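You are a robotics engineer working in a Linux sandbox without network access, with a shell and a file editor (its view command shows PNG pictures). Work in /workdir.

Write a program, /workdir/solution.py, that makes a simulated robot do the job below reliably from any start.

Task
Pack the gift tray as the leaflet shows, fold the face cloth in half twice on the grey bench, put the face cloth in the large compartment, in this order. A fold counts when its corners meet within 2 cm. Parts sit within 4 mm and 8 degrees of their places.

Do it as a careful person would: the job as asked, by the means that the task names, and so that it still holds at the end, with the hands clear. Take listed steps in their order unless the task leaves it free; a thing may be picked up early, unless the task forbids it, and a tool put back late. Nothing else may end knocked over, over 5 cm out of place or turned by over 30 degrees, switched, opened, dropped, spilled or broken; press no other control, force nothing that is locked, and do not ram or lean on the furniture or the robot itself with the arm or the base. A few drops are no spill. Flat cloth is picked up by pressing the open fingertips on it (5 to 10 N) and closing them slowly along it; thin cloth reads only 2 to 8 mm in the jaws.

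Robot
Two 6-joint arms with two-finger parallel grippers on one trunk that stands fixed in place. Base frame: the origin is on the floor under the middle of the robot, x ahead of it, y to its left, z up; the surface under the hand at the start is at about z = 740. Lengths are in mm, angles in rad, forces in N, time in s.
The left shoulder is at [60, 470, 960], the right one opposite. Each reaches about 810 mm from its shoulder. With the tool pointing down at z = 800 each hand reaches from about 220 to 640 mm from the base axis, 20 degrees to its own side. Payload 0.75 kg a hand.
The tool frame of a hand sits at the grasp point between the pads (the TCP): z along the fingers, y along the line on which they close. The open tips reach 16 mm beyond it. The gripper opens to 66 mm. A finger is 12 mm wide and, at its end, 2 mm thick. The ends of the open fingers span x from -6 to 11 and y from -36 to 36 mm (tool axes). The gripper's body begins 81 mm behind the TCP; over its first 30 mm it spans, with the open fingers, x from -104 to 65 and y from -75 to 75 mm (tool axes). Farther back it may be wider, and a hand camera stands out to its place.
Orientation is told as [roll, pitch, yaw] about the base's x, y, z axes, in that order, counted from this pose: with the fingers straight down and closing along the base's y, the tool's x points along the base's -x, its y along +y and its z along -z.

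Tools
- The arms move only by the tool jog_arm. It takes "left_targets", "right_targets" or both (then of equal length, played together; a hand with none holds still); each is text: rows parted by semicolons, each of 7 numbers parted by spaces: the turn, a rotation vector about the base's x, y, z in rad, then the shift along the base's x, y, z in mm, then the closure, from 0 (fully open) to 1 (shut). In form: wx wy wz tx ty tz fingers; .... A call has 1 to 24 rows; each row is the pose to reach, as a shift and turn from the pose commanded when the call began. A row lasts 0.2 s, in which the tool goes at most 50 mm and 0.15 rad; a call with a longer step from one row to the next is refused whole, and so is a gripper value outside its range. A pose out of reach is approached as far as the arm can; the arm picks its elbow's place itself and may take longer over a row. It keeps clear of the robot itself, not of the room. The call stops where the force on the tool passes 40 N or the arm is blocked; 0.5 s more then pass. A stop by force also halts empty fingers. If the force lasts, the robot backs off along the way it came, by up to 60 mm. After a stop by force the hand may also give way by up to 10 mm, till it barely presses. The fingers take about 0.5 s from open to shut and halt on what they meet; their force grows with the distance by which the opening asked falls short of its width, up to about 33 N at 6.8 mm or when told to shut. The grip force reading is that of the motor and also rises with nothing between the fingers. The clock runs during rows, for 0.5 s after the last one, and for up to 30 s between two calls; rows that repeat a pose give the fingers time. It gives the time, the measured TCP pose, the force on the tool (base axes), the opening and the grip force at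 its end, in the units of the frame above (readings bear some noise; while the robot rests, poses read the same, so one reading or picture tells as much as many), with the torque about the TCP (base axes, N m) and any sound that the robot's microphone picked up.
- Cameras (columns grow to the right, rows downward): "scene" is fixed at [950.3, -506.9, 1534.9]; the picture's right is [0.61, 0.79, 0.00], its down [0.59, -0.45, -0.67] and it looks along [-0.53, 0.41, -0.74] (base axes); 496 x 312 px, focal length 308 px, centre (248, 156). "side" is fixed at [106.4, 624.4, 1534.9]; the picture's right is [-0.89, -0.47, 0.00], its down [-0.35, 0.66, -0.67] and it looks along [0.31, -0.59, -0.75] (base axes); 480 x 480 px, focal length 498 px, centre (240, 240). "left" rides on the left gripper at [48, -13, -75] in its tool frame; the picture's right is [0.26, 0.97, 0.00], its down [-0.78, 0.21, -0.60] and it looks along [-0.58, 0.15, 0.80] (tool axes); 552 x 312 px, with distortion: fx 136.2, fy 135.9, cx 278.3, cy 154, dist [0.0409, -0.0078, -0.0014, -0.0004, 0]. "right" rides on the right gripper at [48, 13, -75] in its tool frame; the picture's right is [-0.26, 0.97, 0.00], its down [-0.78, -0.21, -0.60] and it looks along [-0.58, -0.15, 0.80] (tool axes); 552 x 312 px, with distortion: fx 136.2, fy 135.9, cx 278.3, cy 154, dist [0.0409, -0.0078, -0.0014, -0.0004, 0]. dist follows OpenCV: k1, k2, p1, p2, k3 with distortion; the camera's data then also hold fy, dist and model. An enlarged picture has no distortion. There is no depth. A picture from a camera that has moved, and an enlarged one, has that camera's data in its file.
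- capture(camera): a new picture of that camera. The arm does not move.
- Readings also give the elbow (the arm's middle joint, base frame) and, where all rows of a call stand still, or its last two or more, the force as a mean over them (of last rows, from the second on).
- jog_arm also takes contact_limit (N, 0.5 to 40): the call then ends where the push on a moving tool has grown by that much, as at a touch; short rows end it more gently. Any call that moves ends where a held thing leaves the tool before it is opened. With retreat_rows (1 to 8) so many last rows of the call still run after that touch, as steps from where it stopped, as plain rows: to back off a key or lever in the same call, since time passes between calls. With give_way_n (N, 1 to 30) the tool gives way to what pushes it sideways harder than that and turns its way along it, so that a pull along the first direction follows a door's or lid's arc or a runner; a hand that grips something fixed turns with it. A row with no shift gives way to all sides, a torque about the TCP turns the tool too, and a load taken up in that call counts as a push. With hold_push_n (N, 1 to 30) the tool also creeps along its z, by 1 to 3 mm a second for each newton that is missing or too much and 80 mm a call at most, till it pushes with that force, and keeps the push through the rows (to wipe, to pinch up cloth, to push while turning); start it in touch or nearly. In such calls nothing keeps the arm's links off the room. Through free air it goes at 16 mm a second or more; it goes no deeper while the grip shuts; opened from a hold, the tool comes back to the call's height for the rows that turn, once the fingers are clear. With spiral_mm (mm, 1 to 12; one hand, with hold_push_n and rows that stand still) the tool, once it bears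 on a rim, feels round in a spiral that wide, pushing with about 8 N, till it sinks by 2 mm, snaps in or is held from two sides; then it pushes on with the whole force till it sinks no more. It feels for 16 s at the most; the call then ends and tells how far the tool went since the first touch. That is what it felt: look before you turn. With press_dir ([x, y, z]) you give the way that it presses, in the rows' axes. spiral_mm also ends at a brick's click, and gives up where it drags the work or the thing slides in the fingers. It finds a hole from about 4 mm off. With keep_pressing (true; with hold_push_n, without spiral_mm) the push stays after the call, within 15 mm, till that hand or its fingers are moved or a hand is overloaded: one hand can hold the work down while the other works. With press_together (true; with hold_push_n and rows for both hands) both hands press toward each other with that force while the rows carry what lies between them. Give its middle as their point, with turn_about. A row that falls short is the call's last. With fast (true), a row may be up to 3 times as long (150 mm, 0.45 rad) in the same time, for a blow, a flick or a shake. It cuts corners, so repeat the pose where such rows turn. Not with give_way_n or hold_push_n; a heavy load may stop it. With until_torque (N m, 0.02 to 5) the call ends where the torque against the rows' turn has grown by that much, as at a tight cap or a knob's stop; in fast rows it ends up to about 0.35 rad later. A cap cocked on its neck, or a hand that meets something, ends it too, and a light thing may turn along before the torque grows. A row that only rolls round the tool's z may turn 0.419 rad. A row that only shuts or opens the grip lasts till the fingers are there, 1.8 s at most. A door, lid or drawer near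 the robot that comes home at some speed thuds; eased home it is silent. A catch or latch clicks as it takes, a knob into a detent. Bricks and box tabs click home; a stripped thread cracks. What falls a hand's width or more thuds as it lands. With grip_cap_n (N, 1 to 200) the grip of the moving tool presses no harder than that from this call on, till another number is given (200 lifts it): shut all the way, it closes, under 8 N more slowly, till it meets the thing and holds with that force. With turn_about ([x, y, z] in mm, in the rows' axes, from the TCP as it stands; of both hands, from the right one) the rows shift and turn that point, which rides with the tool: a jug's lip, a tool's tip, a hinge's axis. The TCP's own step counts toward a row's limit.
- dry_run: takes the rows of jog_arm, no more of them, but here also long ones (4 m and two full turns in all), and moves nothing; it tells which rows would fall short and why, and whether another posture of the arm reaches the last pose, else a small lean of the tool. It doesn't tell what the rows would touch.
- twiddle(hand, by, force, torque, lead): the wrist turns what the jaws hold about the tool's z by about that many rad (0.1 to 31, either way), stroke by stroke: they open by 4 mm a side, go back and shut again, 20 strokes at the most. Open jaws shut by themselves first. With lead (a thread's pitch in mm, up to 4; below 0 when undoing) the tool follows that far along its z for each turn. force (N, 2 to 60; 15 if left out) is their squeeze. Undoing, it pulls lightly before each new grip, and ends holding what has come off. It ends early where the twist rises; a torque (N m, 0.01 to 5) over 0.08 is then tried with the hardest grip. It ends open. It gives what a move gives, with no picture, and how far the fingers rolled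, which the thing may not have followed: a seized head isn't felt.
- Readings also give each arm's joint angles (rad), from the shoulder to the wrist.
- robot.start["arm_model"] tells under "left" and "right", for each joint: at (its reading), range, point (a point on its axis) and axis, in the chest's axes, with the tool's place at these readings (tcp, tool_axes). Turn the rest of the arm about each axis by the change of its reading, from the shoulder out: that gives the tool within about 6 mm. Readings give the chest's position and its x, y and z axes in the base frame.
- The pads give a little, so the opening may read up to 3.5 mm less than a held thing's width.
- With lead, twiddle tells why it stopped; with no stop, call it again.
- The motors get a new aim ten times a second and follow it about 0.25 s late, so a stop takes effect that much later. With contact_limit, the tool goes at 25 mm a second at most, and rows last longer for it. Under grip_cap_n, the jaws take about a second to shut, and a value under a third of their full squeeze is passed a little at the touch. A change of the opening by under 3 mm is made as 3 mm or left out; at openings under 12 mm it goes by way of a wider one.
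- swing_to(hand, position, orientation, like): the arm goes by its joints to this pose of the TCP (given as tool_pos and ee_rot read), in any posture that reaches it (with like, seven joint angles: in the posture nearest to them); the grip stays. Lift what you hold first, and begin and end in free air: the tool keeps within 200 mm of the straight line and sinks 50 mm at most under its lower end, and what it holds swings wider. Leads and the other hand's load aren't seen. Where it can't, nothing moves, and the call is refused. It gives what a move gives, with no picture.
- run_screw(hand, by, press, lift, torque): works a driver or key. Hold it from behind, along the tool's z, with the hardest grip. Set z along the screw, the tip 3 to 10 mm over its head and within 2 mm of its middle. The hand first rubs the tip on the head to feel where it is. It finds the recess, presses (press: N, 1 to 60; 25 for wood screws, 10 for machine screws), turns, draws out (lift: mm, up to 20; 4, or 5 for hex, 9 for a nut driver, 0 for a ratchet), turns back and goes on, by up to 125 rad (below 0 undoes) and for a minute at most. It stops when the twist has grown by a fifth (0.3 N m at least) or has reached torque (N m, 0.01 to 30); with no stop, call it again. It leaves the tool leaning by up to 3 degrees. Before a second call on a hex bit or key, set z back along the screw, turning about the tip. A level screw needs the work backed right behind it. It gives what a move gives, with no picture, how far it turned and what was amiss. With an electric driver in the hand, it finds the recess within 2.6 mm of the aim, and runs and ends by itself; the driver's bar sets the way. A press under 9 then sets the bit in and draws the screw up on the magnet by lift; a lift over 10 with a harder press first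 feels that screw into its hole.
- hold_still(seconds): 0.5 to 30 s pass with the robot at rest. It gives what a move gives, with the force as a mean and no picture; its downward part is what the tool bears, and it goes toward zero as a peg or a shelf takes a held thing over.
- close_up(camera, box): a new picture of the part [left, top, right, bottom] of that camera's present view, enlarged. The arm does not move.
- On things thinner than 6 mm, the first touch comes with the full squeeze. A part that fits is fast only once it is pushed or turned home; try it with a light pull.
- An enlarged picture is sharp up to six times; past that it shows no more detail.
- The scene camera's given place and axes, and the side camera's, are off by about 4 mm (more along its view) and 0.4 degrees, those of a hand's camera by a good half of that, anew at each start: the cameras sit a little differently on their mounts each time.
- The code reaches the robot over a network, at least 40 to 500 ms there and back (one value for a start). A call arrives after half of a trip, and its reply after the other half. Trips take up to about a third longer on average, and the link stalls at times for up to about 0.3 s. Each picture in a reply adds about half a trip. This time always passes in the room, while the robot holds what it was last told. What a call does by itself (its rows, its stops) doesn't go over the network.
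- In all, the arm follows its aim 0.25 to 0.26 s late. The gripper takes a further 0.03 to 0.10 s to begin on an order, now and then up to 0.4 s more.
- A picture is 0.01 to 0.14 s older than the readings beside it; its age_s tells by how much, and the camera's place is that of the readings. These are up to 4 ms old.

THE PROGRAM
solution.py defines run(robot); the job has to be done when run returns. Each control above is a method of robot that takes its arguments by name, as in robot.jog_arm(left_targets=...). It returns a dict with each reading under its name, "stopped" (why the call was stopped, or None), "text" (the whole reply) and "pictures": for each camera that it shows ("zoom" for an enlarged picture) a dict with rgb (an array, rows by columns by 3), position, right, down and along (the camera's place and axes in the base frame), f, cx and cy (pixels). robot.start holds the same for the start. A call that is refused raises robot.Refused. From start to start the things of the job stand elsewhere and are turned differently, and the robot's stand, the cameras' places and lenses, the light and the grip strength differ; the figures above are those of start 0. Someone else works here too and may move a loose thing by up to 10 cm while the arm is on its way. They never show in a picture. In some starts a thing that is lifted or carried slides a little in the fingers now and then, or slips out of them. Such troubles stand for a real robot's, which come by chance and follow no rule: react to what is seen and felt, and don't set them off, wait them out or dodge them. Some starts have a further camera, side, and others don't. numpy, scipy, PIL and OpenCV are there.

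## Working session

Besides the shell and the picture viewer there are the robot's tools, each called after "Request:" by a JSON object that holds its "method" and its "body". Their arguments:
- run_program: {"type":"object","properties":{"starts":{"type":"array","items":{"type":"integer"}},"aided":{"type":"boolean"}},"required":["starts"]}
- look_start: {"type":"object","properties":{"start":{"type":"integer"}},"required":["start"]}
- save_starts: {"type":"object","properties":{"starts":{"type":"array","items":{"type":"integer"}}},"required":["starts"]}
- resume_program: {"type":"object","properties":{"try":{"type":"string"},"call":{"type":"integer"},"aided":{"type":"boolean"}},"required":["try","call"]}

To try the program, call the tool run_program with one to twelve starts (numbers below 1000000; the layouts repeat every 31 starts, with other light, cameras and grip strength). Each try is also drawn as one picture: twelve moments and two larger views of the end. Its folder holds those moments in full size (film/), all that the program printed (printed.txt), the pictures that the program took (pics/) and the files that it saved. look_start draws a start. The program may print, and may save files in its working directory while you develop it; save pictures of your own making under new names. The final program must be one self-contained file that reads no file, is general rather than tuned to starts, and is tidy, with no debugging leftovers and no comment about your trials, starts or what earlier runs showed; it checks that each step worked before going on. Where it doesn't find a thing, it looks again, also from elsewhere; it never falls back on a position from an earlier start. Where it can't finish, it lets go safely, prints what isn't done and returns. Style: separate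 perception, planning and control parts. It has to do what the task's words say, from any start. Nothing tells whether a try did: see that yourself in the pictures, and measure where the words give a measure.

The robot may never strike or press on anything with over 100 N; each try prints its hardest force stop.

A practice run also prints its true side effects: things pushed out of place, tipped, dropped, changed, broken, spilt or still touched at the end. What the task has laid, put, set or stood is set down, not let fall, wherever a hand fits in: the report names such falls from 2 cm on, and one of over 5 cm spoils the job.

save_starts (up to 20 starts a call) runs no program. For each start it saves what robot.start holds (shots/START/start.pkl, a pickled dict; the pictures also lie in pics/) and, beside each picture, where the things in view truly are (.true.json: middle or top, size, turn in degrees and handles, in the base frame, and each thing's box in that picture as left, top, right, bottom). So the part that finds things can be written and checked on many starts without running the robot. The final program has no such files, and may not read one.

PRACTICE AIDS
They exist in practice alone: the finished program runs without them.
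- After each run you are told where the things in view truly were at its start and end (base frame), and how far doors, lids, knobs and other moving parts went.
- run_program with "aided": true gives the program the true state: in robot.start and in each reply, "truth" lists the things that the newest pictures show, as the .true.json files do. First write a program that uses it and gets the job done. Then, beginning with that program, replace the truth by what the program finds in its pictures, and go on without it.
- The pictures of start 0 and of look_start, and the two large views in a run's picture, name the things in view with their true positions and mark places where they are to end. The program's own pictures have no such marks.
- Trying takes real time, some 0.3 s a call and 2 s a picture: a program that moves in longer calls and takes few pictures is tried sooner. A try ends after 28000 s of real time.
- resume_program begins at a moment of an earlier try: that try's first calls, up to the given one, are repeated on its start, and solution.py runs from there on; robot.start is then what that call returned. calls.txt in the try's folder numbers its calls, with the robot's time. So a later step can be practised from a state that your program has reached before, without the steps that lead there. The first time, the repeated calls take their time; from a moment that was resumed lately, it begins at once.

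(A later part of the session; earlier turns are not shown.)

```bash
cd /workdir && cat src/f_packing.py
```

```text
# ========================================================================= the job

class Cell:
    """The robot with its picture of the world, and the skills that both parts of the job use."""

    def __init__(self, robot):
        self.world = World(robot.start)
        self.eyes = Eyes(robot, self.world)
        self.motion = Motion(robot, self.world)
        self.left, self.right = (self.motion.hands[name] for name in HANDS)
        self.tray = Thing(TRAY)

    @property
    def front(self):
        """The least x at which the bench is known to bear."""
        return self.world.outline_points(self.tray)[:, 0].min() - 10

    @property
    def far(self):
        return self.world.outline_points(self.tray)[:, 0].max()

    @property
    def beside(self):
        """The y from which on the bench is clear of the tray."""
        return self.world.outline_points(self.tray)[:, 1].max()

    def go(self, hand, path, **options):
        stopped = self.motion.follow({hand: path}, **options)
        if stopped and "left the tool" not in stopped:
            self.motion.follow({hand: [raised(hand.pose, 40)]})
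        return not stopped

    def travel(self, hand, pose, gap=None):
        """Takes an empty hand to a pose, high enough to pass over everything."""
        here = hand.pose
        path = [pose]
        if norm(pose[:2] - here[:2]) > 60 or abs(pose[3] - here[3]) > 0.5:
            path = [raised(end, max(0.0, TRAVEL_Z - end[2])) for end in (here, pose)] + path
        return self.go(hand, path, gaps={hand: hand.gap if gap is None else gap})

    def rest(self, *hands):
        for hand in hands:
            if norm(hand.pose[:3] - RESTING[hand.name][:3]) > 30 or norm(hand.pose[3:] - RESTING[hand.name][3:]) > 0.15:
                self.travel(hand, RESTING[hand.name])

    def calibrate_cameras(self):
        """Finds how each hand's camera sits on its mount from where the fingertips show."""
        for hand in (self.left, self.right):
            tips = apply(hand.tool, np.vstack(finger_pieces(hand.opening)))
            self.world.update(self.eyes.look(hand.name, tips), [Thing(FINGERS)], 4.5)

    def search(self, things, others=()):
        """Finds the things on the bench, looking from more places until all are clearly seen."""
        found = {thing.shape: [] for thing in things}
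        taken = [self.world.place_of(other)[:2, 3] for other in others if other.base is not None]
        hands = (self.right, self.left) if TRAY in found else (self.left, self.right)
        stations = [(hand, lookouts(hand.name)[k]) for ks in ((0, 1), (2, 3)) for hand in hands for k in ks]
        for number, (hand, pose) in enumerate([*stations[:4], (None, None), *stations[4:]]):
            if hand:
                self.rest(self.left if hand is self.right else self.right)
                self.travel(hand, pose, Hand.WIDEST)
            view = self.eyes.look(hand.name if hand else "scene")
            for shape, best in found.items():
                for sighting in sightings(view, self.world.camera(view), shape, *WORK_AREA):
                    if shape is TRAY or not (self.in_tray(sighting[1]) or any(norm(sighting[1] - p) < 40 for p in taken)):
                        best.append(sighting)
            chosen = choose_sightings(things, found)
            if number % 2 and all(thing in chosen and chosen[thing][0] > CLEAR_SCORE[thing.shape] for thing in things):
                break
        for thing, (_, place, yaw) in chosen.items():
            self.world.lay(thing, place, yaw, 30)
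        missing = [thing.shape.name for thing in things if thing not in chosen]
        if missing:
            raise Trouble("not found: " + ", ".join(missing))

    def in_tray(self, place, margin=10):
        local = apply(inverse(self.world.place_of(self.tray)), np.array([*place, BENCH]))
        return bool((abs(local[:2]) < TRAY.size[:2] / 2 + margin).all())

    def resight(self, hand, thing, radius, others=()):
        """Finds a thing anew near where it was, from where the hand is. Returns the view that shows it, or None."""
        place = self.world.place_of(thing)[:3, 3]
        view = self.eyes.look(hand.name, place + ring(radius + thing.shape.size[0] / 2, 0))
        rivals = [self.world.place_of(other)[:2, 3] for other in [*others, *self.tray.contents]
                  if other.shape.colours == thing.shape.colours]
        found = sightings(view, self.world.camera(view), thing.shape, place[:2] - radius, place[:2] + radius)
        for score, spot, yaw in sorted(found, key=lambda s: norm(s[1] - place[:2]) / 400 - s[0]):
            if any(norm(spot - rival) < 30 for rival in rivals):
                continue
            if (thing is self.tray or not self.in_tray(spot)) and self.world.update_at(view, thing, spot, yaw):
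                return view
            if (thing is not self.tray and (self.in_tray(place[:2], 120) or not self.in_tray(spot))
                    and score > 0.5 and self.world.update_at(view, thing, spot, yaw, level=False)):
                return view
        return None

    def set_down(self, hand, foot):
        """Lowers what a hand holds, whose foot is at that level, till it bears on something, and lets go."""
        self.motion.follow({hand: [raised(hand.pose, BENCH - foot)]}, step=10, contact_limit=9)
        self.motion.set_jaws({hand: Hand.WIDEST}, rows=4)
        self.go(hand, [raised(hand.pose, 60)], step=20)

    def withdraw(self):
        """Sets down whatever the hands still hold, and takes them clear."""
        for hand in (self.right, self.left):
            if hand.gap == 0 and hand.opening > 1.2:
                self.set_down(hand, hand.pose[2] - 6)
            self.rest(hand)

    def look_at_tray(self, x=-40, z=210, yaw=0.0):
        """Measures the tray's place anew from above it. Tells whether it was seen."""
        tray = self.world.place_of(self.tray)
        place = apply(tray, np.array([x, 0, 0]))
        self.travel(self.right, turned_near(make_pose(place, BENCH + z, yaw_of(tray) + yaw), self.right.arm), Hand.WIDEST)
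        return self.resight(self.right, self.tray, 110)

    def survey_tray(self):
        """Finds the tray, and learns the right arm's errors from two views of it."""
        for _ in range(3):
            self.search([self.tray])
            if self.look_at_tray() and self.look_at_tray(-60, 130, np.pi / 2):
                return
        raise Trouble("the tray was not found")


CLEAR_SCORE = {TRAY: 0.6, DISH: 0.6, RACK: 0.8, SOAP: 0.72, LIGHT: 0.86}


def choose_sightings(things, found):
    """Gives each thing its best sighting, no two at one place."""
    chosen = {}
    ranked = sorted(((shape, sighting) for shape, group in found.items() for sighting in group),
                    key=lambda entry: CLEAR_SCORE[entry[0]] - entry[1][0])
    for shape, sighting in ranked:
        waiting = [thing for thing in things if thing.shape is shape and thing not in chosen]
        if waiting and all(norm(sighting[1] - other[1]) > 45 for other in chosen.values()):
            chosen[waiting[0]] = sighting
    return chosen


class Packer:
    """Puts the five parts in the tray."""

    HOLD_DOUBTS = [(1.5, 0.6, 1.2, 0.015, 0.025, 0.012), (2.5, 0.6, 1.5, 0.015, 0.2, 0.012),
                   (7.0, 0.6, 6.0, 0.015, 0.12, 0.012), (16.0, 0.6, 14.0, 0.015, 0.3, 0.012)]
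    SEAT_DOUBTS = [(3.0, 3.0, 2.0, 0.04, 0.04, 0.06), (8.0, 8.0, 6.0, 0.18, 0.18, 0.18)]

    def __init__(self, cell, folder):
        self.cell, self.world, self.eyes, self.motion = cell, cell.world, cell.eyes, cell.motion
        self.folder, self.slides, self.crowded = folder, 0, None
        self.parts = [Thing(shape) for shape in (DISH, RACK, SOAP, LIGHT, LIGHT)]
        self.packed = cell.tray.contents
        self.clutter = self.cloth = np.zeros((0, 2))

    def spots(self, part):
        """Where in the tray the leaflet has the part and, if it is stacked, where the one beneath it is."""
        index = self.parts.index(part)
        spot = np.array([WELLS_X, (0, 0, 0, -WELLS_Y, WELLS_Y)[index]])
        return [spot, self.packed[self.parts[index - 1]][:2, 3]] if part.shape in (RACK, SOAP) else [spot]

    def goal(self, part):
        spots = self.spots(part)
        place = 0.6 * spots[0] + 0.4 * spots[-1]
        return self.world.place_of(self.cell.tray) @ level_frame(*place, SEAT_LEVEL[part.shape], np.pi / 2)

    def others(self, part):
        return [other for other in self.parts if other is not part and other not in self.packed]

    def run(self):
        """Packs the parts that are not in their places, until a look over the tray shows them all there."""
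        for _ in range(3):
            waiting = [part for part in self.parts if part not in self.packed]
            if waiting:
                self.cell.search(waiting)
            for part in waiting:
                if not any(self.pack(part, attempt / 5) for attempt in range(7)):
                    raise Trouble("the %s is not in its place" % part.shape.name)
            if self.review():
                return
        raise Trouble("the parts do not stay in their places")

    def review(self):
        """Looks whether the parts that show from above are still in their places."""
        self.cell.rest(self.cell.left)
        self.cell.look_at_tray(-60, 150, np.pi / 2)
        for part in self.parts[2:]:
            if not self.in_place(part, 1.2):
                print("REVIEW FAILED", part.shape.name)  #D
                self.recover(self.cell.right, part, 1.2)
        return len(self.packed) == len(self.parts)

    def pack(self, part, slack):
        """One attempt to bring the part from where it is to its place; slack widens the limits that it must keep."""
        cell, hand = self.cell, self.cell.right
        if not cell.in_tray(self.world.place_of(part)[:2, 3]):
            self.map_bench(part)
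        costs = {other: self.grasp(other, part)[1] for other in (cell.left, hand)}
        if costs[hand] > max(0.45, costs[cell.left]):
            cell.rest(hand)
            if not (self.take(cell.left, part) and self.relay(part)):
                return self.recover(cell.left, part, slack)
        cell.rest(cell.left)
        verdict = self.in_place(part, slack) if self.take(hand, part) and self.insert(part) else None
        return self.recover(hand, part, slack) if verdict is None else verdict

    def recover(self, hand, part, slack):
        """Looks for a part that is not where it was thought to be. Tells whether it is seen at its place."""
        print("LOST", part.shape.name, hand.pose, hand.opening)  #D
        cell = self.cell
        if self.holds(hand, part):
            cell.set_down(hand, self.world.place_of(part)[2, 3])
        last = self.world.place_of(part)
        self.world.lay(part, last[:2, 3], yaw_of(last), 30)
        self.motion.set_jaws({hand: Hand.WIDEST})
        cell.go(hand, [raised(hand.pose, 40)])
        cell.rest(cell.left if hand is cell.right else cell.right)
        for turned in (0, np.pi / 2):
            cell.travel(hand, viewpoint(hand.arm, last[:2, 3], 180, hand.arm.bearing(last[:2, 3]) + turned))
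            if cell.resight(hand, part, 130, self.others(part)):
                near = norm(self.world.place_of(part)[:2, 3] - self.goal(part)[:2, 3]) < 8
                return bool(near and hand is cell.right and self.in_place(part, slack))
        cell.search([part], self.others(part))
        return False

    def cramped(self, part):
        place = self.world.place_of(part)
        return self.cell.in_tray(place[:2, 3]) or tilt_of(place) > 0.08 or place[2, 3] > BENCH + 4

    def grasp(self, hand, part):
        """The pose in which the hand takes the part, its strain and the gap to come with."""
        shape, place = part.shape, self.world.place_of(part)
        gap = min(shape.size[1] + (10 if self.cramped(part) else 18), Hand.WIDEST)
        if not self.cramped(part):
            return *grasp_pose(hand.arm, shape, place, self.cell.far, hand.pose), gap
        rims = [apply(spot, rim(*other.shape.size)) for other, spot in self.packed.items()]
        obstacles = apply(self.world.place_of(self.cell.tray), np.vstack([TRAY_WALLS, *rims]))
        return *cramped_grasp(hand.arm, shape, place, gap, obstacles), gap

    def map_bench(self, part):
        """Notes what lies between the arms, and what is too tall to carry things over."""
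        self.cell.rest(self.cell.left, self.cell.right)
        views = [self.eyes.look(name) for name in HANDS]
        plan = Plan((WORK_AREA[0][0], -330), (640, 330), 6.0)
        self.cloth = plan.places[covered_bench(self.world, views, plan, ["purple"])]
        clutter = plan.places[covered_bench(self.world, views, plan, ["purple", "pink", "teal", "brown"])]
        own = self.world.place_of(part)[:2, 3]
        self.clutter = np.vstack([clutter[norm(clutter - own) > norm(part.shape.size[:2]) / 2 + 8], self.cloth])

    def clear_cloth(self, hand, part, view):
        """Slides the cloth aside if the view shows it where it would be caught with the part. Tells whether it did."""
        things = [(thing.shape, self.world.place_of(thing)) for thing in (part, self.cell.tray, *self.others(part))]
        spots, depths = cloth_around(view, self.world.camera(view), things[0][1][:2, 3])
        pose, _, gap = self.grasp(hand, part)
        crowded = self.crowded is part
        caught = spots[in_the_way(spots, *things[0], pose, gap, 12 if crowded else 3)]
        print("  cloth beside", len(caught), len(spots))  #D
        if len(caught) < 6 or len(self.cloth) < 100 or self.slides == 6:
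            return False
        self.slides, self.crowded = self.slides + 1, part
        grip = spots[np.argmin(2 * abs(distance_to(*things[0], spots) - 32) + 2 * np.maximum(18 - depths, 0)
                               + norm(spots - caught.mean(axis=0)))]
        self.folder.drag(grip, clearing_slide(self.cloth, things[0], things[1:], self.cell.front), gap=40.0, lift=30.0)
        return True

    def line_up(self, hand, target, measure, within):
        """Brings the hand to a pose that each new picture tells more exactly, coming from above."""
        for attempt in range(7):
            pose = target()
            miss = pose - hand.pose
            print("  line", miss)  #D
            size = max(norm(miss[:2]), abs(miss[2]) / 2, 60 * abs(miss[3]), 30 * norm(miss[4:]))
            if attempt and size < within * (0.9 + attempt / 8):
                break
            if norm(miss[:2]) > 45:
                self.cell.travel(hand, raised(pose, 45))
            if not (self.cell.go(hand, [run_up(hand.arm, pose), pose], step=12) and measure()):
                return False
        return True

    def take(self, hand, part):
        """Grips the part, having looked at it from high and from close above."""
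        shape, world, cell = part.shape, self.world, self.cell
        clearance = shape.size[2] - GRIP_HEIGHT[shape] + 14

        def grasp(above=0.0):
            pose, cost, _ = self.grasp(hand, part)
            if np.isinf(cost):
                raise Trouble("the %s is out of reach" % shape.name)
            return pose + np.r_[above * world.place_of(part)[:3, 2], 0, 0, 0]

        def measure():
            view = self.eyes.look(hand.name, world.outline_points(part))
            return world.update(view, [part], 6) or cell.resight(hand, part, 115, self.others(part))

        cell.travel(hand, drawn_back(grasp(), 115), Hand.WIDEST)
        if not (self.cramped(part) and measure()):
            view = cell.resight(hand, part, 110, self.others(part))
            if not view or self.clear_cloth(hand, part, view):
                return False
        if not self.line_up(hand, lambda: grasp(clearance), measure, 1.9):
            return False
        pose, down = grasp(), -world.place_of(part)[:3, 2]
        self.motion.set_jaws({hand: self.grasp(hand, part)[2]})
        for spare in (5.0, 0.5):
            depth = (pose - hand.pose)[:3] @ down - spare
            if depth > 1.5 and self.motion.sink(hand, depth, 3.0 + spare, down):
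                return False
        print("  down", hand.name, shape.name, pose - hand.pose)  #D
        self.motion.settle({hand: pose}, 3.0, 1)
        self.motion.set_jaws({hand: 0.0})
        print("  shut", pose - hand.pose, hand.opening)  #D
        self.note_held(hand, part)
        return self.holds(hand, part)

    def holds(self, hand, part):
        return part.holder == hand.name and abs(hand.opening - part.shape.size[1] + 1.5) < 5

    def note_held(self, hand, part):
        """Counts the part's place from the tool, whose jaws have centred it."""
        held = inverse(hand.tool) @ self.world.place_of(part)
        across = np.array([0.0, 1.0, 0.0])
        upright = unit(held[:3, 2] * [1, 0, 1])
        held = frame(held[:3, 3] * [1, 0, 1], np.array([np.cross(across, upright), across, upright]).T)
        self.world.put(part, held, [3.0, 0.8, 3.0, 0.02, 0.06, 0.015], hand.name)

    def let_go(self, hand, part):
        """Opens the fingers, a little higher up if something keeps them from it, and draws them back."""
        place, width = self.world.place_of(part), part.shape.size[1]
        for _ in range(3):
            self.motion.set_jaws({hand: min(width + 14, Hand.WIDEST)}, rows=3)
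            if hand.opening > width + 5:
                break
            print("  in: jammed", hand.opening)  #D
            self.motion.set_jaws({hand: 0.0})
            self.cell.go(hand, [raised(hand.pose, 6)])
        self.world.lay(part, place[:2, 3], yaw_of(place), 3.0)
        self.cell.go(hand, [raised(hand.pose, 30), drawn_back(raised(hand.pose, 30), 40)], step=20)

    def held(self, hand, part):
        return inverse(hand.tool) @ self.world.place_of(part)

    def check_hold(self, hand, part, over_tray=False):
        """Measures how the part sits in the fingers, and where the hand is over the tray."""
        if not self.holds(hand, part):
            return False
        world, tray = self.world, self.cell.tray
        points = world.outline_points(part)
        if over_tray:
            points = np.vstack([points, points.mean(axis=0) + ring(85, -10)])
        view = self.eyes.look(hand.name, points)
        world.remeasure(view, [part], self.held(hand, part), self.HOLD_DOUBTS, holder=hand.name)
        if over_tray and not world.update(view, [part, tray], 6, least=0.35):
            print("  tray not seen")  #D
            here = hand.pose
            self.cell.go(hand, [raised(here, 45)], step=15)
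            found = self.cell.resight(hand, tray, 120)
            print("  resight", found)  #D
        return self.holds(hand, part)

    def carry(self, hand, part, end):
        """Lifts the part and carries it low to above the end pose."""
        start = hand.pose
        lift = start[2] - self.world.place_of(part)[2, 3]
        tray = self.world.place_of(self.cell.tray)
        stack = [apply(tray @ place, other.shape.body) for other, place in self.packed.items() if other.shape is SOAP]
        heap = np.c_[self.cloth, np.full(len(self.cloth), BENCH + 58)][::3]
        path = carry_path(start, end, lift, np.vstack([heap, *stack]), part.shape.size[0] / 2 + 12, self.cell.front)
        return self.cell.go(hand, path, step=30)

    def relay(self, part):
        """Sets the part that the left hand holds down where the right hand can take it."""
        cell, hand = self.cell, self.cell.left
        if not (cell.go(hand, [raised(hand.pose, 20)], step=10) and self.check_hold(hand, part)):
            return False
        goal = relay_goal(hand.arm, cell.right.arm, part.shape, self.held(hand, part), self.clutter, cell.front)
        if not (self.carry(hand, part, placing_pose(hand.arm, self.held(hand, part), goal, (0, np.pi)))
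                and self.check_hold(hand, part)):
            return False
        pose = placing_pose(hand.arm, self.held(hand, part), goal, (0, np.pi))
        if not cell.go(hand, [raised(pose, 14)], step=12) or self.motion.sink(hand, hand.pose[2] - pose[2], 3.5):
            return False
        print("relay", goal[:3, 3], pose - hand.pose)  #D
        self.let_go(hand, part)
        return cell.resight(hand, part, 40, self.others(part))

    def insert(self, part):
        """Lowers the part that the right hand holds into its place and lets go.

        Where it meets a rim it is lifted and lowered anew: aside to where it tipped in the fingers, or else on a guess.
        """
        cell, hand = self.cell, self.cell.right
        release = RELEASE_HEIGHT[part.shape]
        hover = SEAT_DEPTH[part.shape] + 6 if SEAT_DEPTH[part.shape] else release
        aside = np.zeros(2)

        def target(above=0.0):
            pose = placing_pose(hand.arm, self.held(hand, part), self.goal(part), (0, np.pi))
            return pose + [*aside, max(above, BENCH + FINGER_FLOOR[part.shape] - pose[2]), 0, 0, 0]

        def measure():
            return self.check_hold(hand, part, over_tray=True)

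        if not (cell.go(hand, [raised(hand.pose, 20)], step=10) and self.check_hold(hand, part)
                and self.carry(hand, part, target()) and measure()):
            return False
        for attempt in range(5):
            if not self.line_up(hand, lambda: target(hover), measure, 1.05):
                return False
            if hover == release:
                break
            upright = self.held(hand, part)[:3, 2]
            touched = self.motion.sink(hand, hand.pose[2] - target(release)[2], 2.0, contact_limit=9 + 2 * attempt)
            self.world.jostled(cell.tray)
            short = hand.pose[2] - target(release)[2] + bool(touched or hand.push > 10)
            print("  in", target(release) - hand.pose, hand.push)  #D
            if part.shape is LIGHT and not self.check_hold(hand, part):
                return False
            if attempt == 4 or (short < 2.5 + attempt / 2 and norm(self.held(hand, part)[:3, 2] - upright) < 0.09):
                break
            if not (cell.go(hand, [raised(hand.pose, 25)], step=12) and measure()):
                return False
            tipped = (hand.tool[:3, :3] @ (self.held(hand, part)[:3, 2] - upright))[:2]
            aside = aside + 1.6 * unit(tipped) if norm(tipped) > 0.07 else 1.4 * (attempt > 0) * heading(2.4 * attempt)
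            print("  in: tipped", tipped, aside)  #D
        self.let_go(hand, part)
        return True

    def sight(self, part):
        """In the tray's frame: where the right hand's camera is, and where a part near its place seems to be from there."""
        world, tray = self.world, self.cell.tray
        view = self.eyes.look("right", self.goal(part)[:3, 3] + ring(100, 0))
        if not world.remeasure(view, [part, tray], self.goal(part), self.SEAT_DOUBTS, 0.52, sunk=SEAT_DEPTH[part.shape]):
            return None
        from_base = inverse(world.place_of(tray))
        return (from_base @ world.camera(view))[:3, 3], from_base @ world.place_of(part)

    def in_place(self, part, slack):
        """Whether two views show the part sitting level in its place; None if they do not show it near there."""
        cell, shape, sights = self.cell, part.shape, []
        self.packed.pop(part, None)
        for pose in inspection_poses(cell.right.arm, shape, self.goal(part)):
            cell.go(cell.right, [pose], gaps={cell.right: Hand.WIDEST})
            sights.append(self.sight(part) or (cell.resight(cell.right, cell.tray, 110) and self.sight(part)))
            if not sights[-1]:
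                return None
        spot, yaw, rises = seating(shape, sights, SEAT_LEVEL[shape])
        print("seated", shape.name, spot - self.spots(part)[0], np.degrees(yaw - np.pi / 2).round(1), "rises", rises, "raw", [(p[:3, 3] - [*self.spots(part)[0], SEAT_LEVEL[shape]]).round(1).tolist() + [tilt_of(p).round(2)] for _, p in sights])  #D
        if (norm(spot - self.spots(part)).max() > slack + (2.4 if shape in (RACK, SOAP) else 3.0)
                or rises.max() > slack + RISE_LIMIT[shape] or (shape is not LIGHT and abs(yaw - np.pi / 2) > 0.11)):
            return False
        self.packed[part] = level_frame(*spot, SEAT_LEVEL[shape], yaw)
        return True
```

```bash
cd /workdir && cat src/e_control.py src/d_planning.py; cat exp/g1.py; cat tools/final.sh tools/mkc.sh tools/c.sh tools/p.sh
```

```text
# ========================================================================= control

class Hand:
    """One arm's readings, and what is known of its commands."""

    FRICTION = np.array([4.0, 14.0, 7.5, 5.0, 6.0, 4.0]) / 1000
    SAG = np.array([0.0, 0.0, -22.0, 0.0, 11.0, 0.0]) / 1000
    WIDEST = 66.0

    def __init__(self, name, world, start):
        self.name, self.world, self.arm = name, world, world.arms[name]
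        self.lead, self.pressing = np.zeros(6), None
        self.read(start)
        self.gap = self.opening if self.opening < self.WIDEST - 1 else self.WIDEST

    def read(self, reply):
        self.world.arm_moved(self.name, np.array(reply[self.name + "_joint angles"])[Arm.JOINTS])
        self.opening = self.world.openings[self.name] = reply[self.name + "_opening"]
        self.push = reply[self.name + "_wrist_force"][2]

    @property
    def tool(self):
        return self.world.tool(self.name)

    @property
    def pose(self):
        tool = self.tool
        return pose_of(tool, self.arm.bearing(tool[:3, 3]))

    def command(self):
        """The frame that the motors are thought to aim at."""
        if self.pressing is not None:
            return self.pressing
        return self.arm.tool_at(self.world.joints[self.name] + self.SAG + self.lead)

    def commands_for(self, poses):
        """Frames to command so that the tool passes these poses in spite of the joints' friction."""
        offsets = self.world.joint_offsets(self.name)
        joints = resting = self.world.joints[self.name]
        for pose in poses:
            joints = self.arm.joints_for(tool_frame(pose), joints + offsets) - offsets
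            moving = abs(joints - resting) > 0.0012
            self.lead = np.where(moving, np.sign(joints - resting) * self.FRICTION, self.lead)
            resting = np.where(moving, joints, resting)
            yield self.arm.tool_at(resting + self.SAG + self.lead)


class Motion:
    """Moves the hands along paths of poses."""

    def __init__(self, robot, world):
        self.robot = robot
        self.hands = {name: Hand(name, world, robot.start) for name in HANDS}

    def call(self, tool, **arguments):
        reply = getattr(self.robot, tool)(**arguments)
        for hand in self.hands.values():
            hand.read(reply)
        return reply

    def follow(self, paths, step=36.0, gaps=None, press=False, **options):
        """Takes each hand through its poses, in step with the other. Tells why it stopped, if it did.

        With press, the last pose lies beyond something on which the hand is to bear.
        """
        corners = {hand: np.array([hand.pose, *path]) for hand, path in paths.items()}
        legs = np.max([np.maximum(norm(np.diff(c[:, :3], axis=0)), 290 * norm(np.diff(c[:, 3:], axis=0)))
                       for c in corners.values()], axis=0)
        times = np.concatenate([k + np.linspace(0, 1, max(1, int(np.ceil(leg / step))) + 1)[1:]
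                                for k, leg in enumerate(legs)])
        plans = {}
        for hand, poses in corners.items():
            dense = np.array([np.interp(times, np.arange(len(poses)), column) for column in poses.T]).T
            frames = [hand.command(), *hand.commands_for(dense)]
            gap = (gaps or {}).get(hand, hand.gap)
            plans[hand] = list(zip(frames, np.linspace(hand.gap, gap, len(frames))))
            hand.pressing = frames[-1] if press else None
        return self.play(self.refined(plans), options)

    @staticmethod
    def refined(plans):
        """The plans with rows put in where a step would be too long."""
        result = {hand: plan[:1] for hand, plan in plans.items()}
        for k in range(1, len(next(iter(plans.values())))):
            steps = {hand: row_between(plan[k - 1][0], plan[k][0]) for hand, plan in plans.items()}
            count = int(max(max(norm(s[:3]) / 0.145, norm(s[3:]) / 48) for s in steps.values())) + 1
            for hand, step in steps.items():
                before = plans[hand][k - 1][0]
                result[hand] += [(frame(before[:3, 3] + step[3:] * share, turn(step[:3] * share) @ before[:3, :3]),
                                  plans[hand][k][1]) for share in np.arange(1, count + 1) / count]
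        return result

    def play(self, plans, options):
        rows = len(next(iter(plans.values()))) - 1
        for part in np.array_split(np.arange(1, rows + 1), (rows + 23) // 24):
            targets = {}
            for hand, plan in plans.items():
                targets[hand.name + "_targets"] = ";".join(
                    " ".join("%.4f" % value for value in
                             [*row_between(plan[part[0] - 1][0], plan[k][0]), 1 - plan[k][1] / Hand.WIDEST])
                    for k in part)
                hand.gap = plan[part[-1]][1]
            reply = self.call("jog_arm", **targets, **options)
            stopped = reply["stopped"] or ("out of reach" if "out of reach" in reply["text"] else None)
            if stopped:
                for hand in plans:
                    hand.lead, hand.pressing = np.zeros(6), None
                return stopped
        return None

    def settle(self, targets, within=1.5, tries=2):
        """Corrects a move's sideways miss; a small one with the wrist alone, which sticks least."""
        for _ in range(tries):
            paths = {}
            for hand, pose in targets.items():
                miss = pose - hand.pose
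                if max(norm(miss[:2]), 80 * abs(miss[3])) > within:
                    paths[hand] = [swung(hand.pose, pose) if norm(miss[:2]) < 7 else pose]
            if not paths or self.follow(paths):
                return

    def sink(self, hand, depth, within=1.5, down=-UP, **options):
        """Lowers the hand by a depth. Tells why it stopped, if it did."""
        start, way = hand.pose, np.r_[down, 0, 0, 0]
        stopped = self.follow({hand: [start + depth * way]}, step=7, **options)
        short = depth - (hand.pose - start) @ way
        if not stopped and short > within:
            stopped = self.follow({hand: [start + (depth - 0.35 * short) * way]}, **options)
        return stopped

    def set_jaws(self, gaps, rows=1, **options):
        """Brings the jaws to these gaps while the arms stand still."""
        for count in (rows, 1, 1):
            plans = {hand: [(np.eye(4), value) for value in np.linspace(hand.gap, gap, count + 1)]
                     for hand, gap in gaps.items()}
            if self.play(plans, options) != "out of reach":
                return

    def wait(self, seconds):
        self.call("hold_still", seconds=seconds)


def row_between(first, second):
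    return np.r_[turn_vector(second[:3, :3] @ first[:3, :3].T), second[:3, 3] - first[:3, 3]]


# ======================================================================== planning

WORK_AREA = (np.array([235.0, -640.0]), np.array([700.0, 640.0]))
REACH = 588.0
CARRY_HEIGHT = 40.0
TRAVEL_Z = BENCH + 125
GRIP_HEIGHT = {DISH: 8.5, RACK: 13.0, SOAP: 7.0, LIGHT: 10.0}
RELEASE_HEIGHT = {DISH: 2.0, RACK: 5.0, SOAP: 2.0, LIGHT: 1.5}
FINGER_FLOOR = {DISH: 13.0, RACK: 26.0, SOAP: 33.0, LIGHT: 13.0}
SEAT_LEVEL = {DISH: TRAY_FLOOR, RACK: 7.5, SOAP: 30.5, LIGHT: TRAY_FLOOR}
SEAT_DEPTH = {DISH: 7.5, RACK: 15.0, SOAP: 0.0, LIGHT: 7.5}
RISE_LIMIT = {DISH: 2.4, RACK: 4.5, SOAP: 4.5, LIGHT: 1.2}
GRIPPER_BODY = block((-104, 65), (-75, 75), (-111, -81))
RESTING = {"left": make_pose((300, 250), 1020, 0.0, (0.15, 0)), "right": make_pose((300, -290), 1020, 0.0, (0.15, 0))}


def lookouts(hand):
    """Poses from which a hand's camera sees its side of the bench."""
    rest = RESTING[hand]
    side = np.sign(rest[1])
    return [rest, rest + [0, 0, 20, 0, 0.4, 0], make_pose((330, 470 * side), 1040, 0.0, (0.35, 0)),
            make_pose((340, 110 * side), 1000, 0.0, (0.4, -0.2 * side))]


def turned_near(pose, arm):
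    """The pose with its yaw counted so that the wrist need not wind round."""
    bearing = arm.bearing(pose)
    return np.r_[pose[:3], bearing + wrap(pose[3] - bearing), pose[4:]]


def viewpoint(arm, place, distance, yaw=None):
    """The most upright pose in which a hand's camera has a place on the bench in clear view."""
    bearing = arm.bearing(place)
    for lean in np.arange(0, 1.0, 0.04):
        pose = drawn_back(make_pose(place, BENCH, bearing if yaw is None else yaw, lean * heading(bearing)), distance)
        pose[:3] -= (36 - 0.1 * distance) * tool_frame(pose)[:3, 0]
        if arm.stretch(pose) <= REACH:
            break
    return turned_near(pose, arm)


def run_up(arm, pose):
    """A pose aslant above the given one. Coming from there, the joints' friction and play act alike each time."""
    outward, sideways = heading(arm.bearing(pose)), heading(arm.bearing(pose) + np.pi / 2)
    return pose + np.r_[np.clip(REACH - arm.stretch(pose), 0, 5) * outward + 8 * sideways, 16, 0.05, -0.03 * sideways]


def strain(arm, pose, far):
    """How awkward a pose near the bench is. The gripper should stay short of x = far, where the leaflet leans."""
    body = apply(tool_frame(pose), GRIPPER_BODY)
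    winding = abs(wrap(pose[3] - arm.bearing(pose)))
    if arm.stretch(pose) > REACH or body[:, 2].min() < BENCH + 35 or winding > 2.7:
        return np.inf
    return norm(pose[4:]) + 0.1 * winding + max(0.0, (body[:, 0] - 0.5 * (body[:, 2] - BENCH)).max() - far) / 40


def best_pose(arm, place, z, yaws, far, present, sideways=(0.0,)):
    """The least awkward pose at a place that has one of the yaws and leans about its closing line, and its strain.

    Of two that are about as good, it is the one nearer to the present pose.
    """
    choices = []
    for yaw, lean, side in itertools.product(yaws, np.arange(-0.9, 0.91, 0.05), sideways):
        pose = turned_near(make_pose(place, z, yaw, lean * heading(yaw) + side * heading(yaw + np.pi / 2)), arm)
        choices.append((strain(arm, pose, far) + 4 * abs(side), pose))
    cost, pose = min(choices, key=lambda choice: choice[0] + 0.03 * abs(choice[1][3] - present[3]))
    return pose, cost


def grasp_pose(arm, shape, place, far, present):
    """Where the fingers take a part across its width, and the pose's strain."""
    yaws = np.arange(12) * np.pi / 6 if shape is LIGHT else yaw_of(place) + np.array([0, np.pi])
    return best_pose(arm, place[:2, 3], place[2, 3] + GRIP_HEIGHT[shape], yaws, far, present, (0, -0.1, 0.1, -0.2, 0.2))


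def finger_room(pose, width, gap, obstacles):
    """How far the nearest obstacle point is from the space in which the fingers close from gap to width."""
    x, y, z = apply(inverse(tool_frame(pose)), obstacles).T
    rise = FINGERTIPS[2] - z
    return np.max([-rise, abs(x - FINGERTIPS[0]) - 5 - 0.27 * rise, width / 2 - 2 - abs(y),
                   abs(y) - gap / 2 - 2.2 - 0.47 * rise], axis=0).min()


def cramped_grasp(arm, shape, place, gap, obstacles):
    """Where the fingers take a part that lies, maybe tilted, among obstacles, and the pose's strain."""
    lean = -unit(place[:2, 2]) * min(tilt_of(place), 0.5)
    yaws = np.arange(12) * np.pi / 6 if shape is LIGHT else yaw_of(place) + np.array([0, np.pi])
    shifts = [0] if shape is LIGHT else shape.size[0] * np.array([0, -0.22, 0.22])
    choices = []
    for yaw, shift, height in itertools.product(yaws, shifts, (GRIP_HEIGHT[shape], shape.size[2] - 5.5)):
        spot = apply(place, np.array([shift, 0, height]))
        pose = turned_near(make_pose(spot, spot[2], yaw, lean), arm)
        room = finger_room(pose, shape.size[1], gap, obstacles)
        choices.append((strain(arm, pose, np.inf) + max(0.0, 3 - room) / 3 + abs(shift) / 60 + height / 50, pose))
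    cost, pose = min(choices, key=lambda choice: choice[0])
    return pose, cost


def placing_pose(arm, held, goal, yaws):
    """The pose that brings a held part to its goal, turned by that one of the yaws which suits the arm best."""
    poses = [pose_of(goal @ level_frame(0, 0, 0, yaw) @ inverse(held), arm.bearing(goal[:2, 3])) for yaw in yaws]
    return min(poses, key=lambda pose: abs(pose[3] - arm.bearing(pose)) + max(0.0, arm.stretch(pose) - REACH) / 5)


def inspection_poses(arm, shape, goal):
    """Two poses from which a part in its place shows from well apart, over the large compartment for the second."""
    top, yaw = apply(goal, shape.size * UP), yaw_of(goal)
    return [turned_near(drawn_back(make_pose(top, top[2], yaw, lean * heading(yaw + np.pi / 2)), 70), arm)
            for lean in (-0.1, 0.55)]


def relay_goal(giver, taker, shape, held, clutter, front):
    """A free place on the bench at which one arm can set a held part down and the other can take it."""
    choices = []
    for x, y, yaw in itertools.product(front + np.arange(0, 200, 12), np.arange(-168, 169, 14), np.radians([90, 110, 70, 130, 50])):
        reach = norm(np.array([x, y]) - taker.shoulder[:2])
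        if reach > REACH + 70:
            continue
        goal = level_frame(x, y, BENCH, yaw)
        local = abs((clutter - goal[:2, 3]) @ goal[:2, :2]) - shape.size[:2] / 2 - [0, 14]
        room = min(norm(np.maximum(local, 0)).min(initial=35), 35)
        pose = placing_pose(giver, held, goal, (0, np.pi))
        if room > 3 and giver.stretch(pose) <= REACH:
            edge = max(0.0, front + 22 + abs(heading(yaw)[0]) * shape.size[0] / 2 - x)
            choices.append((max(0.0, reach - REACH + 8) / 30 + (35 - room) ** 2 / 250 + edge / 40
                            + 0.3 * abs(yaw - np.pi / 2) + reach / 2000, goal))
    if not choices:
        raise Trouble("no free place between the arms")
    return min(choices, key=lambda choice: choice[0])[1]


def carry_path(start, end, lift, tall, radius, front):
    """Poses from above start to above end that keep low, going round tall things where that is not far.

    lift is the fingertips' height over the held part's foot; tall holds points on the tops of tall things.
    """
    def sampled(via):
        corners = np.array([start[:2], via, end[:2]])
        lengths = np.r_[0, np.cumsum(norm(np.diff(corners, axis=0)) + 1e-6)]
        along = np.linspace(0, lengths[-1], int(lengths[-1] / 28) + 2)
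        places = np.array([np.interp(along, lengths, column) for column in corners.T]).T
        gaps = norm(places[:, None] - tall[:, :2]) - radius
        return places, (tall[:, 2] + 12 - 2 * np.maximum(gaps, 0)).max(axis=1, initial=BENCH + CARRY_HEIGHT)

    middle = (start[:2] + end[:2]) / 2
    vias = [np.maximum(middle + [dx, dy], [front + 10, -np.inf]) for dx in range(-150, 91, 30) for dy in (-50, 0, 50)]
    places, heights = min((sampled(via) for via in [middle, *vias]), key=lambda route: (
        norm(np.diff(route[0], axis=0)).sum() + 3 * (route[1] - BENCH - CARRY_HEIGHT).sum()))
    shares = np.linspace(0, 1, len(places))[:, None]
    return list(np.c_[places, heights + lift, start[3:] + shares * (end[3:] - start[3:])])
@staged
def run(cell,stage):
    f=Folder(cell); L,R=cell.left,cell.right; p=Packer(cell,f)
    try:
        if stage is None:
            cell.calibrate_cameras(); cell.survey_tray(); p.run(); cell.rest(L,R); ck_dump(cell,'packed')
        if stage=='hem':
            if f.fold_once(): f.folds=1
            else: f.let_go()
        if stage in('once','twice'): f.folds=1+(stage=='twice'); f.centre=f.site-[68,-68*(f.folds-1)]
        f.run(); shot(cell,'end',apply(cell.world.place_of(cell.tray),np.zeros(3)),190)
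        if stage is None: p.run()
        print('ALL DONE')
    except Trouble as t: print('TROUBLE',t)
    cell.withdraw(); f.log('END')
_log=Folder.log
def _log2(s,tag):
    _log(s,tag)
    if tag=='HEM': ck_dump(s.cell,'hem')
    if tag in('STATE1','STATE2','FAILED','pair','hung'):
        c=[x for x in s.motion.robot.truth or [] if x['name']=='face cloth']
        shot(s.cell,tag,c[0]['centre'] if c else (*(s.site if s.centre is None else s.centre),760),260 if tag in('FAILED','hung') else 200)
Folder.log=_log2
def _after(name,stage):
    g=getattr(Folder,name)
    def h(s,*a):
        r=g(s,*a)
        if r: ck_dump(s.cell,stage)
        return r
    setattr(Folder,name,h)
_after('fold_once','once'); _after('fold_twice','twice')
#!/bin/sh
cd /workdir; cat src/*.py | grep -v '#D$' | grep -v '^ *self\.log("' > ${1:-solution.py}; python3 -m py_compile ${1:-solution.py}
#!/bin/sh
cd /workdir
python3 - <<'PY'
import glob,pickle,zlib,base64,os
out=[]
for f in sorted(glob.glob('runs/*/ck_*.pkl'))[-150:]:
    d=pickle.load(open(f,'rb')); d['run']=f.split('/')[1]; out.append(d)
open('tmp/_cks.py','w').write('\nCKS=%r\n'%base64.b64encode(zlib.compress(pickle.dumps(out[::-1]))).decode())
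PY
cat src/*.py exp/dbg.py exp/spy2.py tmp/_cks.py exp/ck.py "$@" > solution.py; python3 -m py_compile solution.py
#!/bin/sh
# c.sh run : compact cloth log
cd /workdir; date; tools/sh2.sh $1 | tail -n +${2:-14} | grep -v "^ pose\|^CHECKP\|^hover\|^under\|^ fit" | sed 's/| [lr] \[ *\(29[0-9]\|30[0-9]\)[^|]*//g'
#!/bin/sh
sed 's/surprise//; s/   fit //' /workdir/runs/$1/out.txt | cut -c1-${2:-140} | grep -E "^  in|seated|STOP|not|LOST|REVIEW|TROUB|Error|real|down [lr]|NOTE|resight"
```

```bash
cd /workdir && cat exp/dbg.py exp/spy2.py exp/ck.py; ls an tools; grep -l "^pair \[" runs/*/out.txt | wc -l; grep -A2 "^pair \[" runs/050_start18/out.txt | cut -c1-600 | head -12; ls runs | tail -60 | tr '\n' ' '
```

```text
# ---- experiment helpers
import sys, time, pickle
from PIL import Image
np.set_printoptions(precision=2, suppress=True, linewidth=200)
D = np.radians
LIMIT = [800, 1800]
class Spy:
    """wraps robot: logs calls, keeps truth"""
    def __init__(s, robot):
        s.r = robot; s.start = robot.start; s.Refused = robot.Refused; s.n = 0; s.truth = robot.start.get('truth'); s.log = []; s.t = robot.start.get('t', 0); s.t0 = time.time(); s.last = robot.start
    def __getattr__(s, name):
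        def f(**k):
            if s.n > LIMIT[0] or time.time() - s.t0 > LIMIT[1]: raise RuntimeError('debug limit')
            r = getattr(s.r, name)(**k); s.n += 1
            if r.get('truth'): s.truth = r['truth']
            if 't' in r: s.t = r['t']
            if 'left_tool_pos' in r: s.last = r
            s.log.append((s.n, name, k, {a: b for a, b in r.items() if a != 'pictures'}))
            if r.get('stopped'): print('STOP', s.n, r['stopped'])
            for l in r.get('text','').split('\n'):
                if 'out of reach' in l or 'short' in l or 'sound' in l: print('NOTE', s.n, l[:200])
            return r
        return f
    def thing(s, name, k=0): return [x for x in s.truth if x['name'] == name][k]
    def zoom(s, cam, P, radius, name):
        c = s.start['pictures'][cam]
        d = np.array(P) - c['position']; z = d @ c['along']
        u = c['cx'] + c['f'] * (d @ c['right']) / z; v = c['cy'] + c['f'] * (d @ c['down']) / z; r = c['f'] * radius / z
        H, W = c['rgb'].shape[:2]
        p = s.close_up(camera=cam, box=[float(x) for x in (max(0, u - r), max(0, v - r), min(W, u + r), min(H, v + r))])['pictures']['zoom']
        Image.fromarray(p['rgb']).save('z%03d_%s.png' % (s.n, name))
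    def done(s):
        pickle.dump(s.log, open('log.pkl', 'wb')); print('real %.0f sim %.0f' % (time.time() - s.t0, s.t)); sys.stdout.flush()
class FakeWorld:
    def __init__(s, start, model):
        s.arms = {h: Arm(model[h], np.array([0, 0, 960.])) for h in HANDS}; s.joints = {}; s.openings = {}
    def joint_offsets(s, h): return np.zeros(6)
    def tool(s, h): return s.arms[h].tool_at(s.joints[h])
_look=Eyes.look
def _spy_look(self,camera,points=None,margin=12):
    v=_look(self,camera,points,margin); v.n=self.robot.n; v.truth=self.robot.truth; return v
Eyes.look=_spy_look
def _draw(w,view,ths,mean,bp,k=2):
    im=cv2.resize((255*(view.rgb/255).clip(0,1)**.7).astype(np.uint8),None,fx=k,fy=k,interpolation=cv2.INTER_CUBIC)
    for P,u,n,o,*_ in w.edges(view,ths,mean,.5,bp):
        for a,b in zip(u,o): cv2.circle(im,(int((a[0]*k+k/2-.5)*8),int((a[1]*k+k/2-.5)*8)),9,(0,255,0) if abs(b)<1 else (255,255,0) if abs(b)<1.5 else (255,0,0),-1,cv2.LINE_AA,3)
    return im
_fit=World.fit; _cnt=[0]; FITS=[]
def _spy_fit(self,view,things,reaches,guess=None,by_pattern=True):
    m,S,q=_fit(self,view,things,reaches,guess,by_pattern); c=m-self.belief.mean; _cnt[0]+=1
    txt=''
    for t in things:
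        if t.shape is FINGERS or not view.truth: continue
        own=t.base@nudge(self.part(t,m)); P=self.arms[t.holder].tool_at(self.joints[t.holder]+self.joint_offsets(t.holder,m))@own if t.holder else own
        cen=apply(P,np.array([0,0,t.shape.size[2]/2])); tr=[np.array(x['centre']) for x in view.truth if x['name']==t.shape.name]
        if tr: txt+=' err %s'%(cen-min(tr,key=lambda x:norm(x-cen))).round(1)
    print('   fit n%d %s %s q=%s surprise %.0f%s'%(view.n,view.camera,[t.shape.name[-5:] for t in things],np.round(q,2),c@np.linalg.solve(self.belief.spread,c),txt)); sys.stdout.flush()
    Image.fromarray(_draw(self,view,things,m,by_pattern)).save('f%03d_%03d.jpg'%(view.n,_cnt[0]),quality=88)
    FITS.append((view.n,view.camera,view.focal,view.centre,[(t.shape.name,T,t.holder) for t,T in zip(things,self.to_camera(view,things,m))],None,q))
    return Fit(m,S,q)
World.fit=_spy_fit

# ---- checkpoints
def ck_dump(cell,stage):
    b=cell.motion.robot; w=cell.world; r=cell.motion.call('hold_still',seconds=0.5)
    names=[k for k in w.belief.blocks if not isinstance(k,Thing)]; idx=np.concatenate([w.belief.blocks[k] for k in names+[cell.tray]])
    s={k:v for k,v in b.start.items() if k not in('text','truth')}; s['pictures']={k:{a:(c.shape if a=='rgb' else c) for a,c in p.items()} for k,p in s['pictures'].items()}
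    d=dict(t=r['t'],j=list(r['right_joint angles']),stage=stage,start=s,names=names,mean=w.belief.mean[idx],spread=w.belief.spread[np.ix_(idx,idx)],tray=cell.tray.base,
        contents=[(t.shape.name,p) for t,p in cell.tray.contents.items()],hands={n:(h.lead,h.gap,h.pressing) for n,h in cell.motion.hands.items()},n=b.n)
    pickle.dump(d,open('ck_%s.pkl'%stage,'wb')); print('CHECKPOINT',stage,'own call',b.n,'t',r['t']); sys.stdout.flush()
def ck_load(robot):
    import base64,zlib
    now=robot.start; all_=pickle.loads(zlib.decompress(base64.b64decode(CKS)))
    d=min(all_,key=lambda d:abs(d['t']-now.get('t',0))+100*norm(np.array(d['j'])-now['right_joint angles']) if 't' in now else 0)
    b=Spy(robot); s=d['start']
    for p in s['pictures'].values(): p['rgb']=np.zeros(p['rgb'],np.uint8)
    b.start=s; cell=Cell(b); w=cell.world
    for h in cell.motion.hands.values(): h.read(now); h.lead,h.gap,h.pressing=d['hands'][h.name]
    w.belief=Belief()
    for k in d['names']+[cell.tray]: w.belief.fade(k,0,np.zeros(6))
    w.belief.mean,w.belief.spread=d['mean'],d['spread']; cell.tray.base=d['tray']
    shapes={x.name:x for x in(DISH,RACK,SOAP,LIGHT)}
    for n,p in d['contents']: cell.tray.contents[Thing(shapes[n])]=p
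    print('RESUMED',d['run'],d['stage'],d['t'],now.get('t'))
    return b,cell,d['stage']
def _cor(s,tag=''):
    b=s.motion.robot; l=b.last; c=[x for x in b.truth or [] if x['name']=='face cloth']; txt=''
    if c:
        C=np.array(c[0]['own_corners']); txt='%s %s %s'%(C.astype(int).tolist(),c[0]['lies_open'],c[0]['top_z'])
        d=norm(C[:,None,:2]-C[:,:2])
        if d.max()<90: o=np.argsort(C[:,2]); txt='%s rel %s %s %s SPREAD %.0f'%(C[o[0]].astype(int).tolist(),(C[o[1:]]-C[o[0]]).astype(int).tolist(),c[0]['lies_open'],c[0]['top_z'],d.max())
    print('%-8s n%d t%.0f'%(tag,b.n,b.t),txt,*['| %s %s o%.1f Fz%.0f'%(h.name[0],h.pose.round(1)[:3],h.opening,l[h.name+'_wrist_force'][2]) for h in s.hands[::-1] if h.pose[2]<1000 or h.opening<30]); sys.stdout.flush()
Folder.log=_cor
def shot(cell,name,P,r=170):
    b=cell.motion.robot; b.zoom('side' if 'side' in b.start['pictures'] else 'scene',P,r,name)
_outline=Folder.outline
def _spy_outline(s,hand,centre,radius,layers=1):
    keep=[]; look=s.eyes.look
    s.eyes.look=lambda *a,**k:(keep.append(look(*a,**k)),keep[-1])[1]
    try: o=_outline(s,hand,centre,radius,layers)
    finally: del s.eyes.look
    v=keep[0]; cam=s.world.camera(v); n=s.motion.robot.n
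    pickle.dump((v.rgb.round().clip(0,255).astype(np.uint8),cam,v.focal,v.centre,v.truth),open('v%03d_%s.pkl'%(n,hand.name),'wb'))
    plan=Plan(centre-radius,centre+radius,radius/150); z=BENCH+LAYER*(layers+.5)/2
    im=np.nan_to_num(plan.drawn(v,cam,v.rgb,z)); im=np.ascontiguousarray((255*(im/255).clip(0,1)**.7).astype(np.uint8)[:300,:300])
    for p,cl in zip(o.points,o.clear): im[tuple(((p-plan.low)/plan.cell).round().astype(int)[::-1].clip(0,299))]=(255,255,0) if cl else (255,0,0)
    for c in [x for x in v.truth or [] if x['name']=='face cloth']:
        for k,p in enumerate(c['own_corners']): cv2.circle(im,tuple(int(a) for a in (p[:2]-plan.low)/plan.cell),3,(255,0,0) if k>1 else (0,255,0),1)
    raw=cv2.resize((255*(v.rgb/255).clip(0,1)**.7).astype(np.uint8),(531,300))
    Image.fromarray(np.hstack([im.transpose(1,0,2)[::-1,::-1],raw])).save('o%03d_%s.jpg'%(n,hand.name),quality=90)
    return o
Folder.outline=_spy_outline
def staged(f):
    def run(robot):
        sys.stdout=open('out.txt','w')
        if robot.start.get('t',0)>1 or 'arm_model' not in robot.start: b,cell,stage=ck_load(robot)
        else: b=Spy(robot); cell=Cell(b); stage=None
        try: f(cell,stage)
        except Exception:
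            import traceback; traceback.print_exc(file=sys.stdout)
        pickle.dump(FITS,open('fits.pkl','wb')); b.done()
    return run
an:
col.py
con.py
conv.py
conv2.py
cv1.py
cv2_.py
det.py
dims.py
dims2.py
dims3.py
dk.py
fing.py
fing2.py
fit0.py
fit1.py
fit2.py
fit3.py
fit4.py
fric.py
fric2.py
fric3.py
fric4.py
fric5.py
jm.py
lay.py
lib.py
near.py
q.py
rel.py
rise.py
roll.py
seat.py
soap1.py
soap2.py
soap3.py
st2.py
tray3.py
tray4.py
truth.py
zerr.py

tools:
c.sh
ed.py
final.sh
mk.sh
mkc.sh
mkx.sh
mont.py
p.sh
sh2.sh
show.sh
state.py
var.sh
14
024_start14 025_start14 026_start14 027_start14 028_start14 029_start1 029_start2 029_start23 029_start6 030_start14 031_start14 032_start14 033_start14 034_start14 035_start14 036_start14 037_start14 038_start14 039_start14 040_start14 041_start14 042_start14 043_start14 044_start14 045_start14 046_start14 047_start14 048_start14 049_start2 049_start6 050_start2 050_start6 051_start10 051_start2 051_start8 051_start9 052_start10 052_start12 052_start13 052_start16 052_start17 052_start18 052_start19 052_start20 052_start21 052_start25 052_start30 052_start9 053_start10 053_start19 053_start21 053_start22 053_start24 053_start25 053_start26 053_start27 053_start28 053_start29 053_start30 053_start9 grep: runs/050_start18/out.txt: No such file or directory
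```

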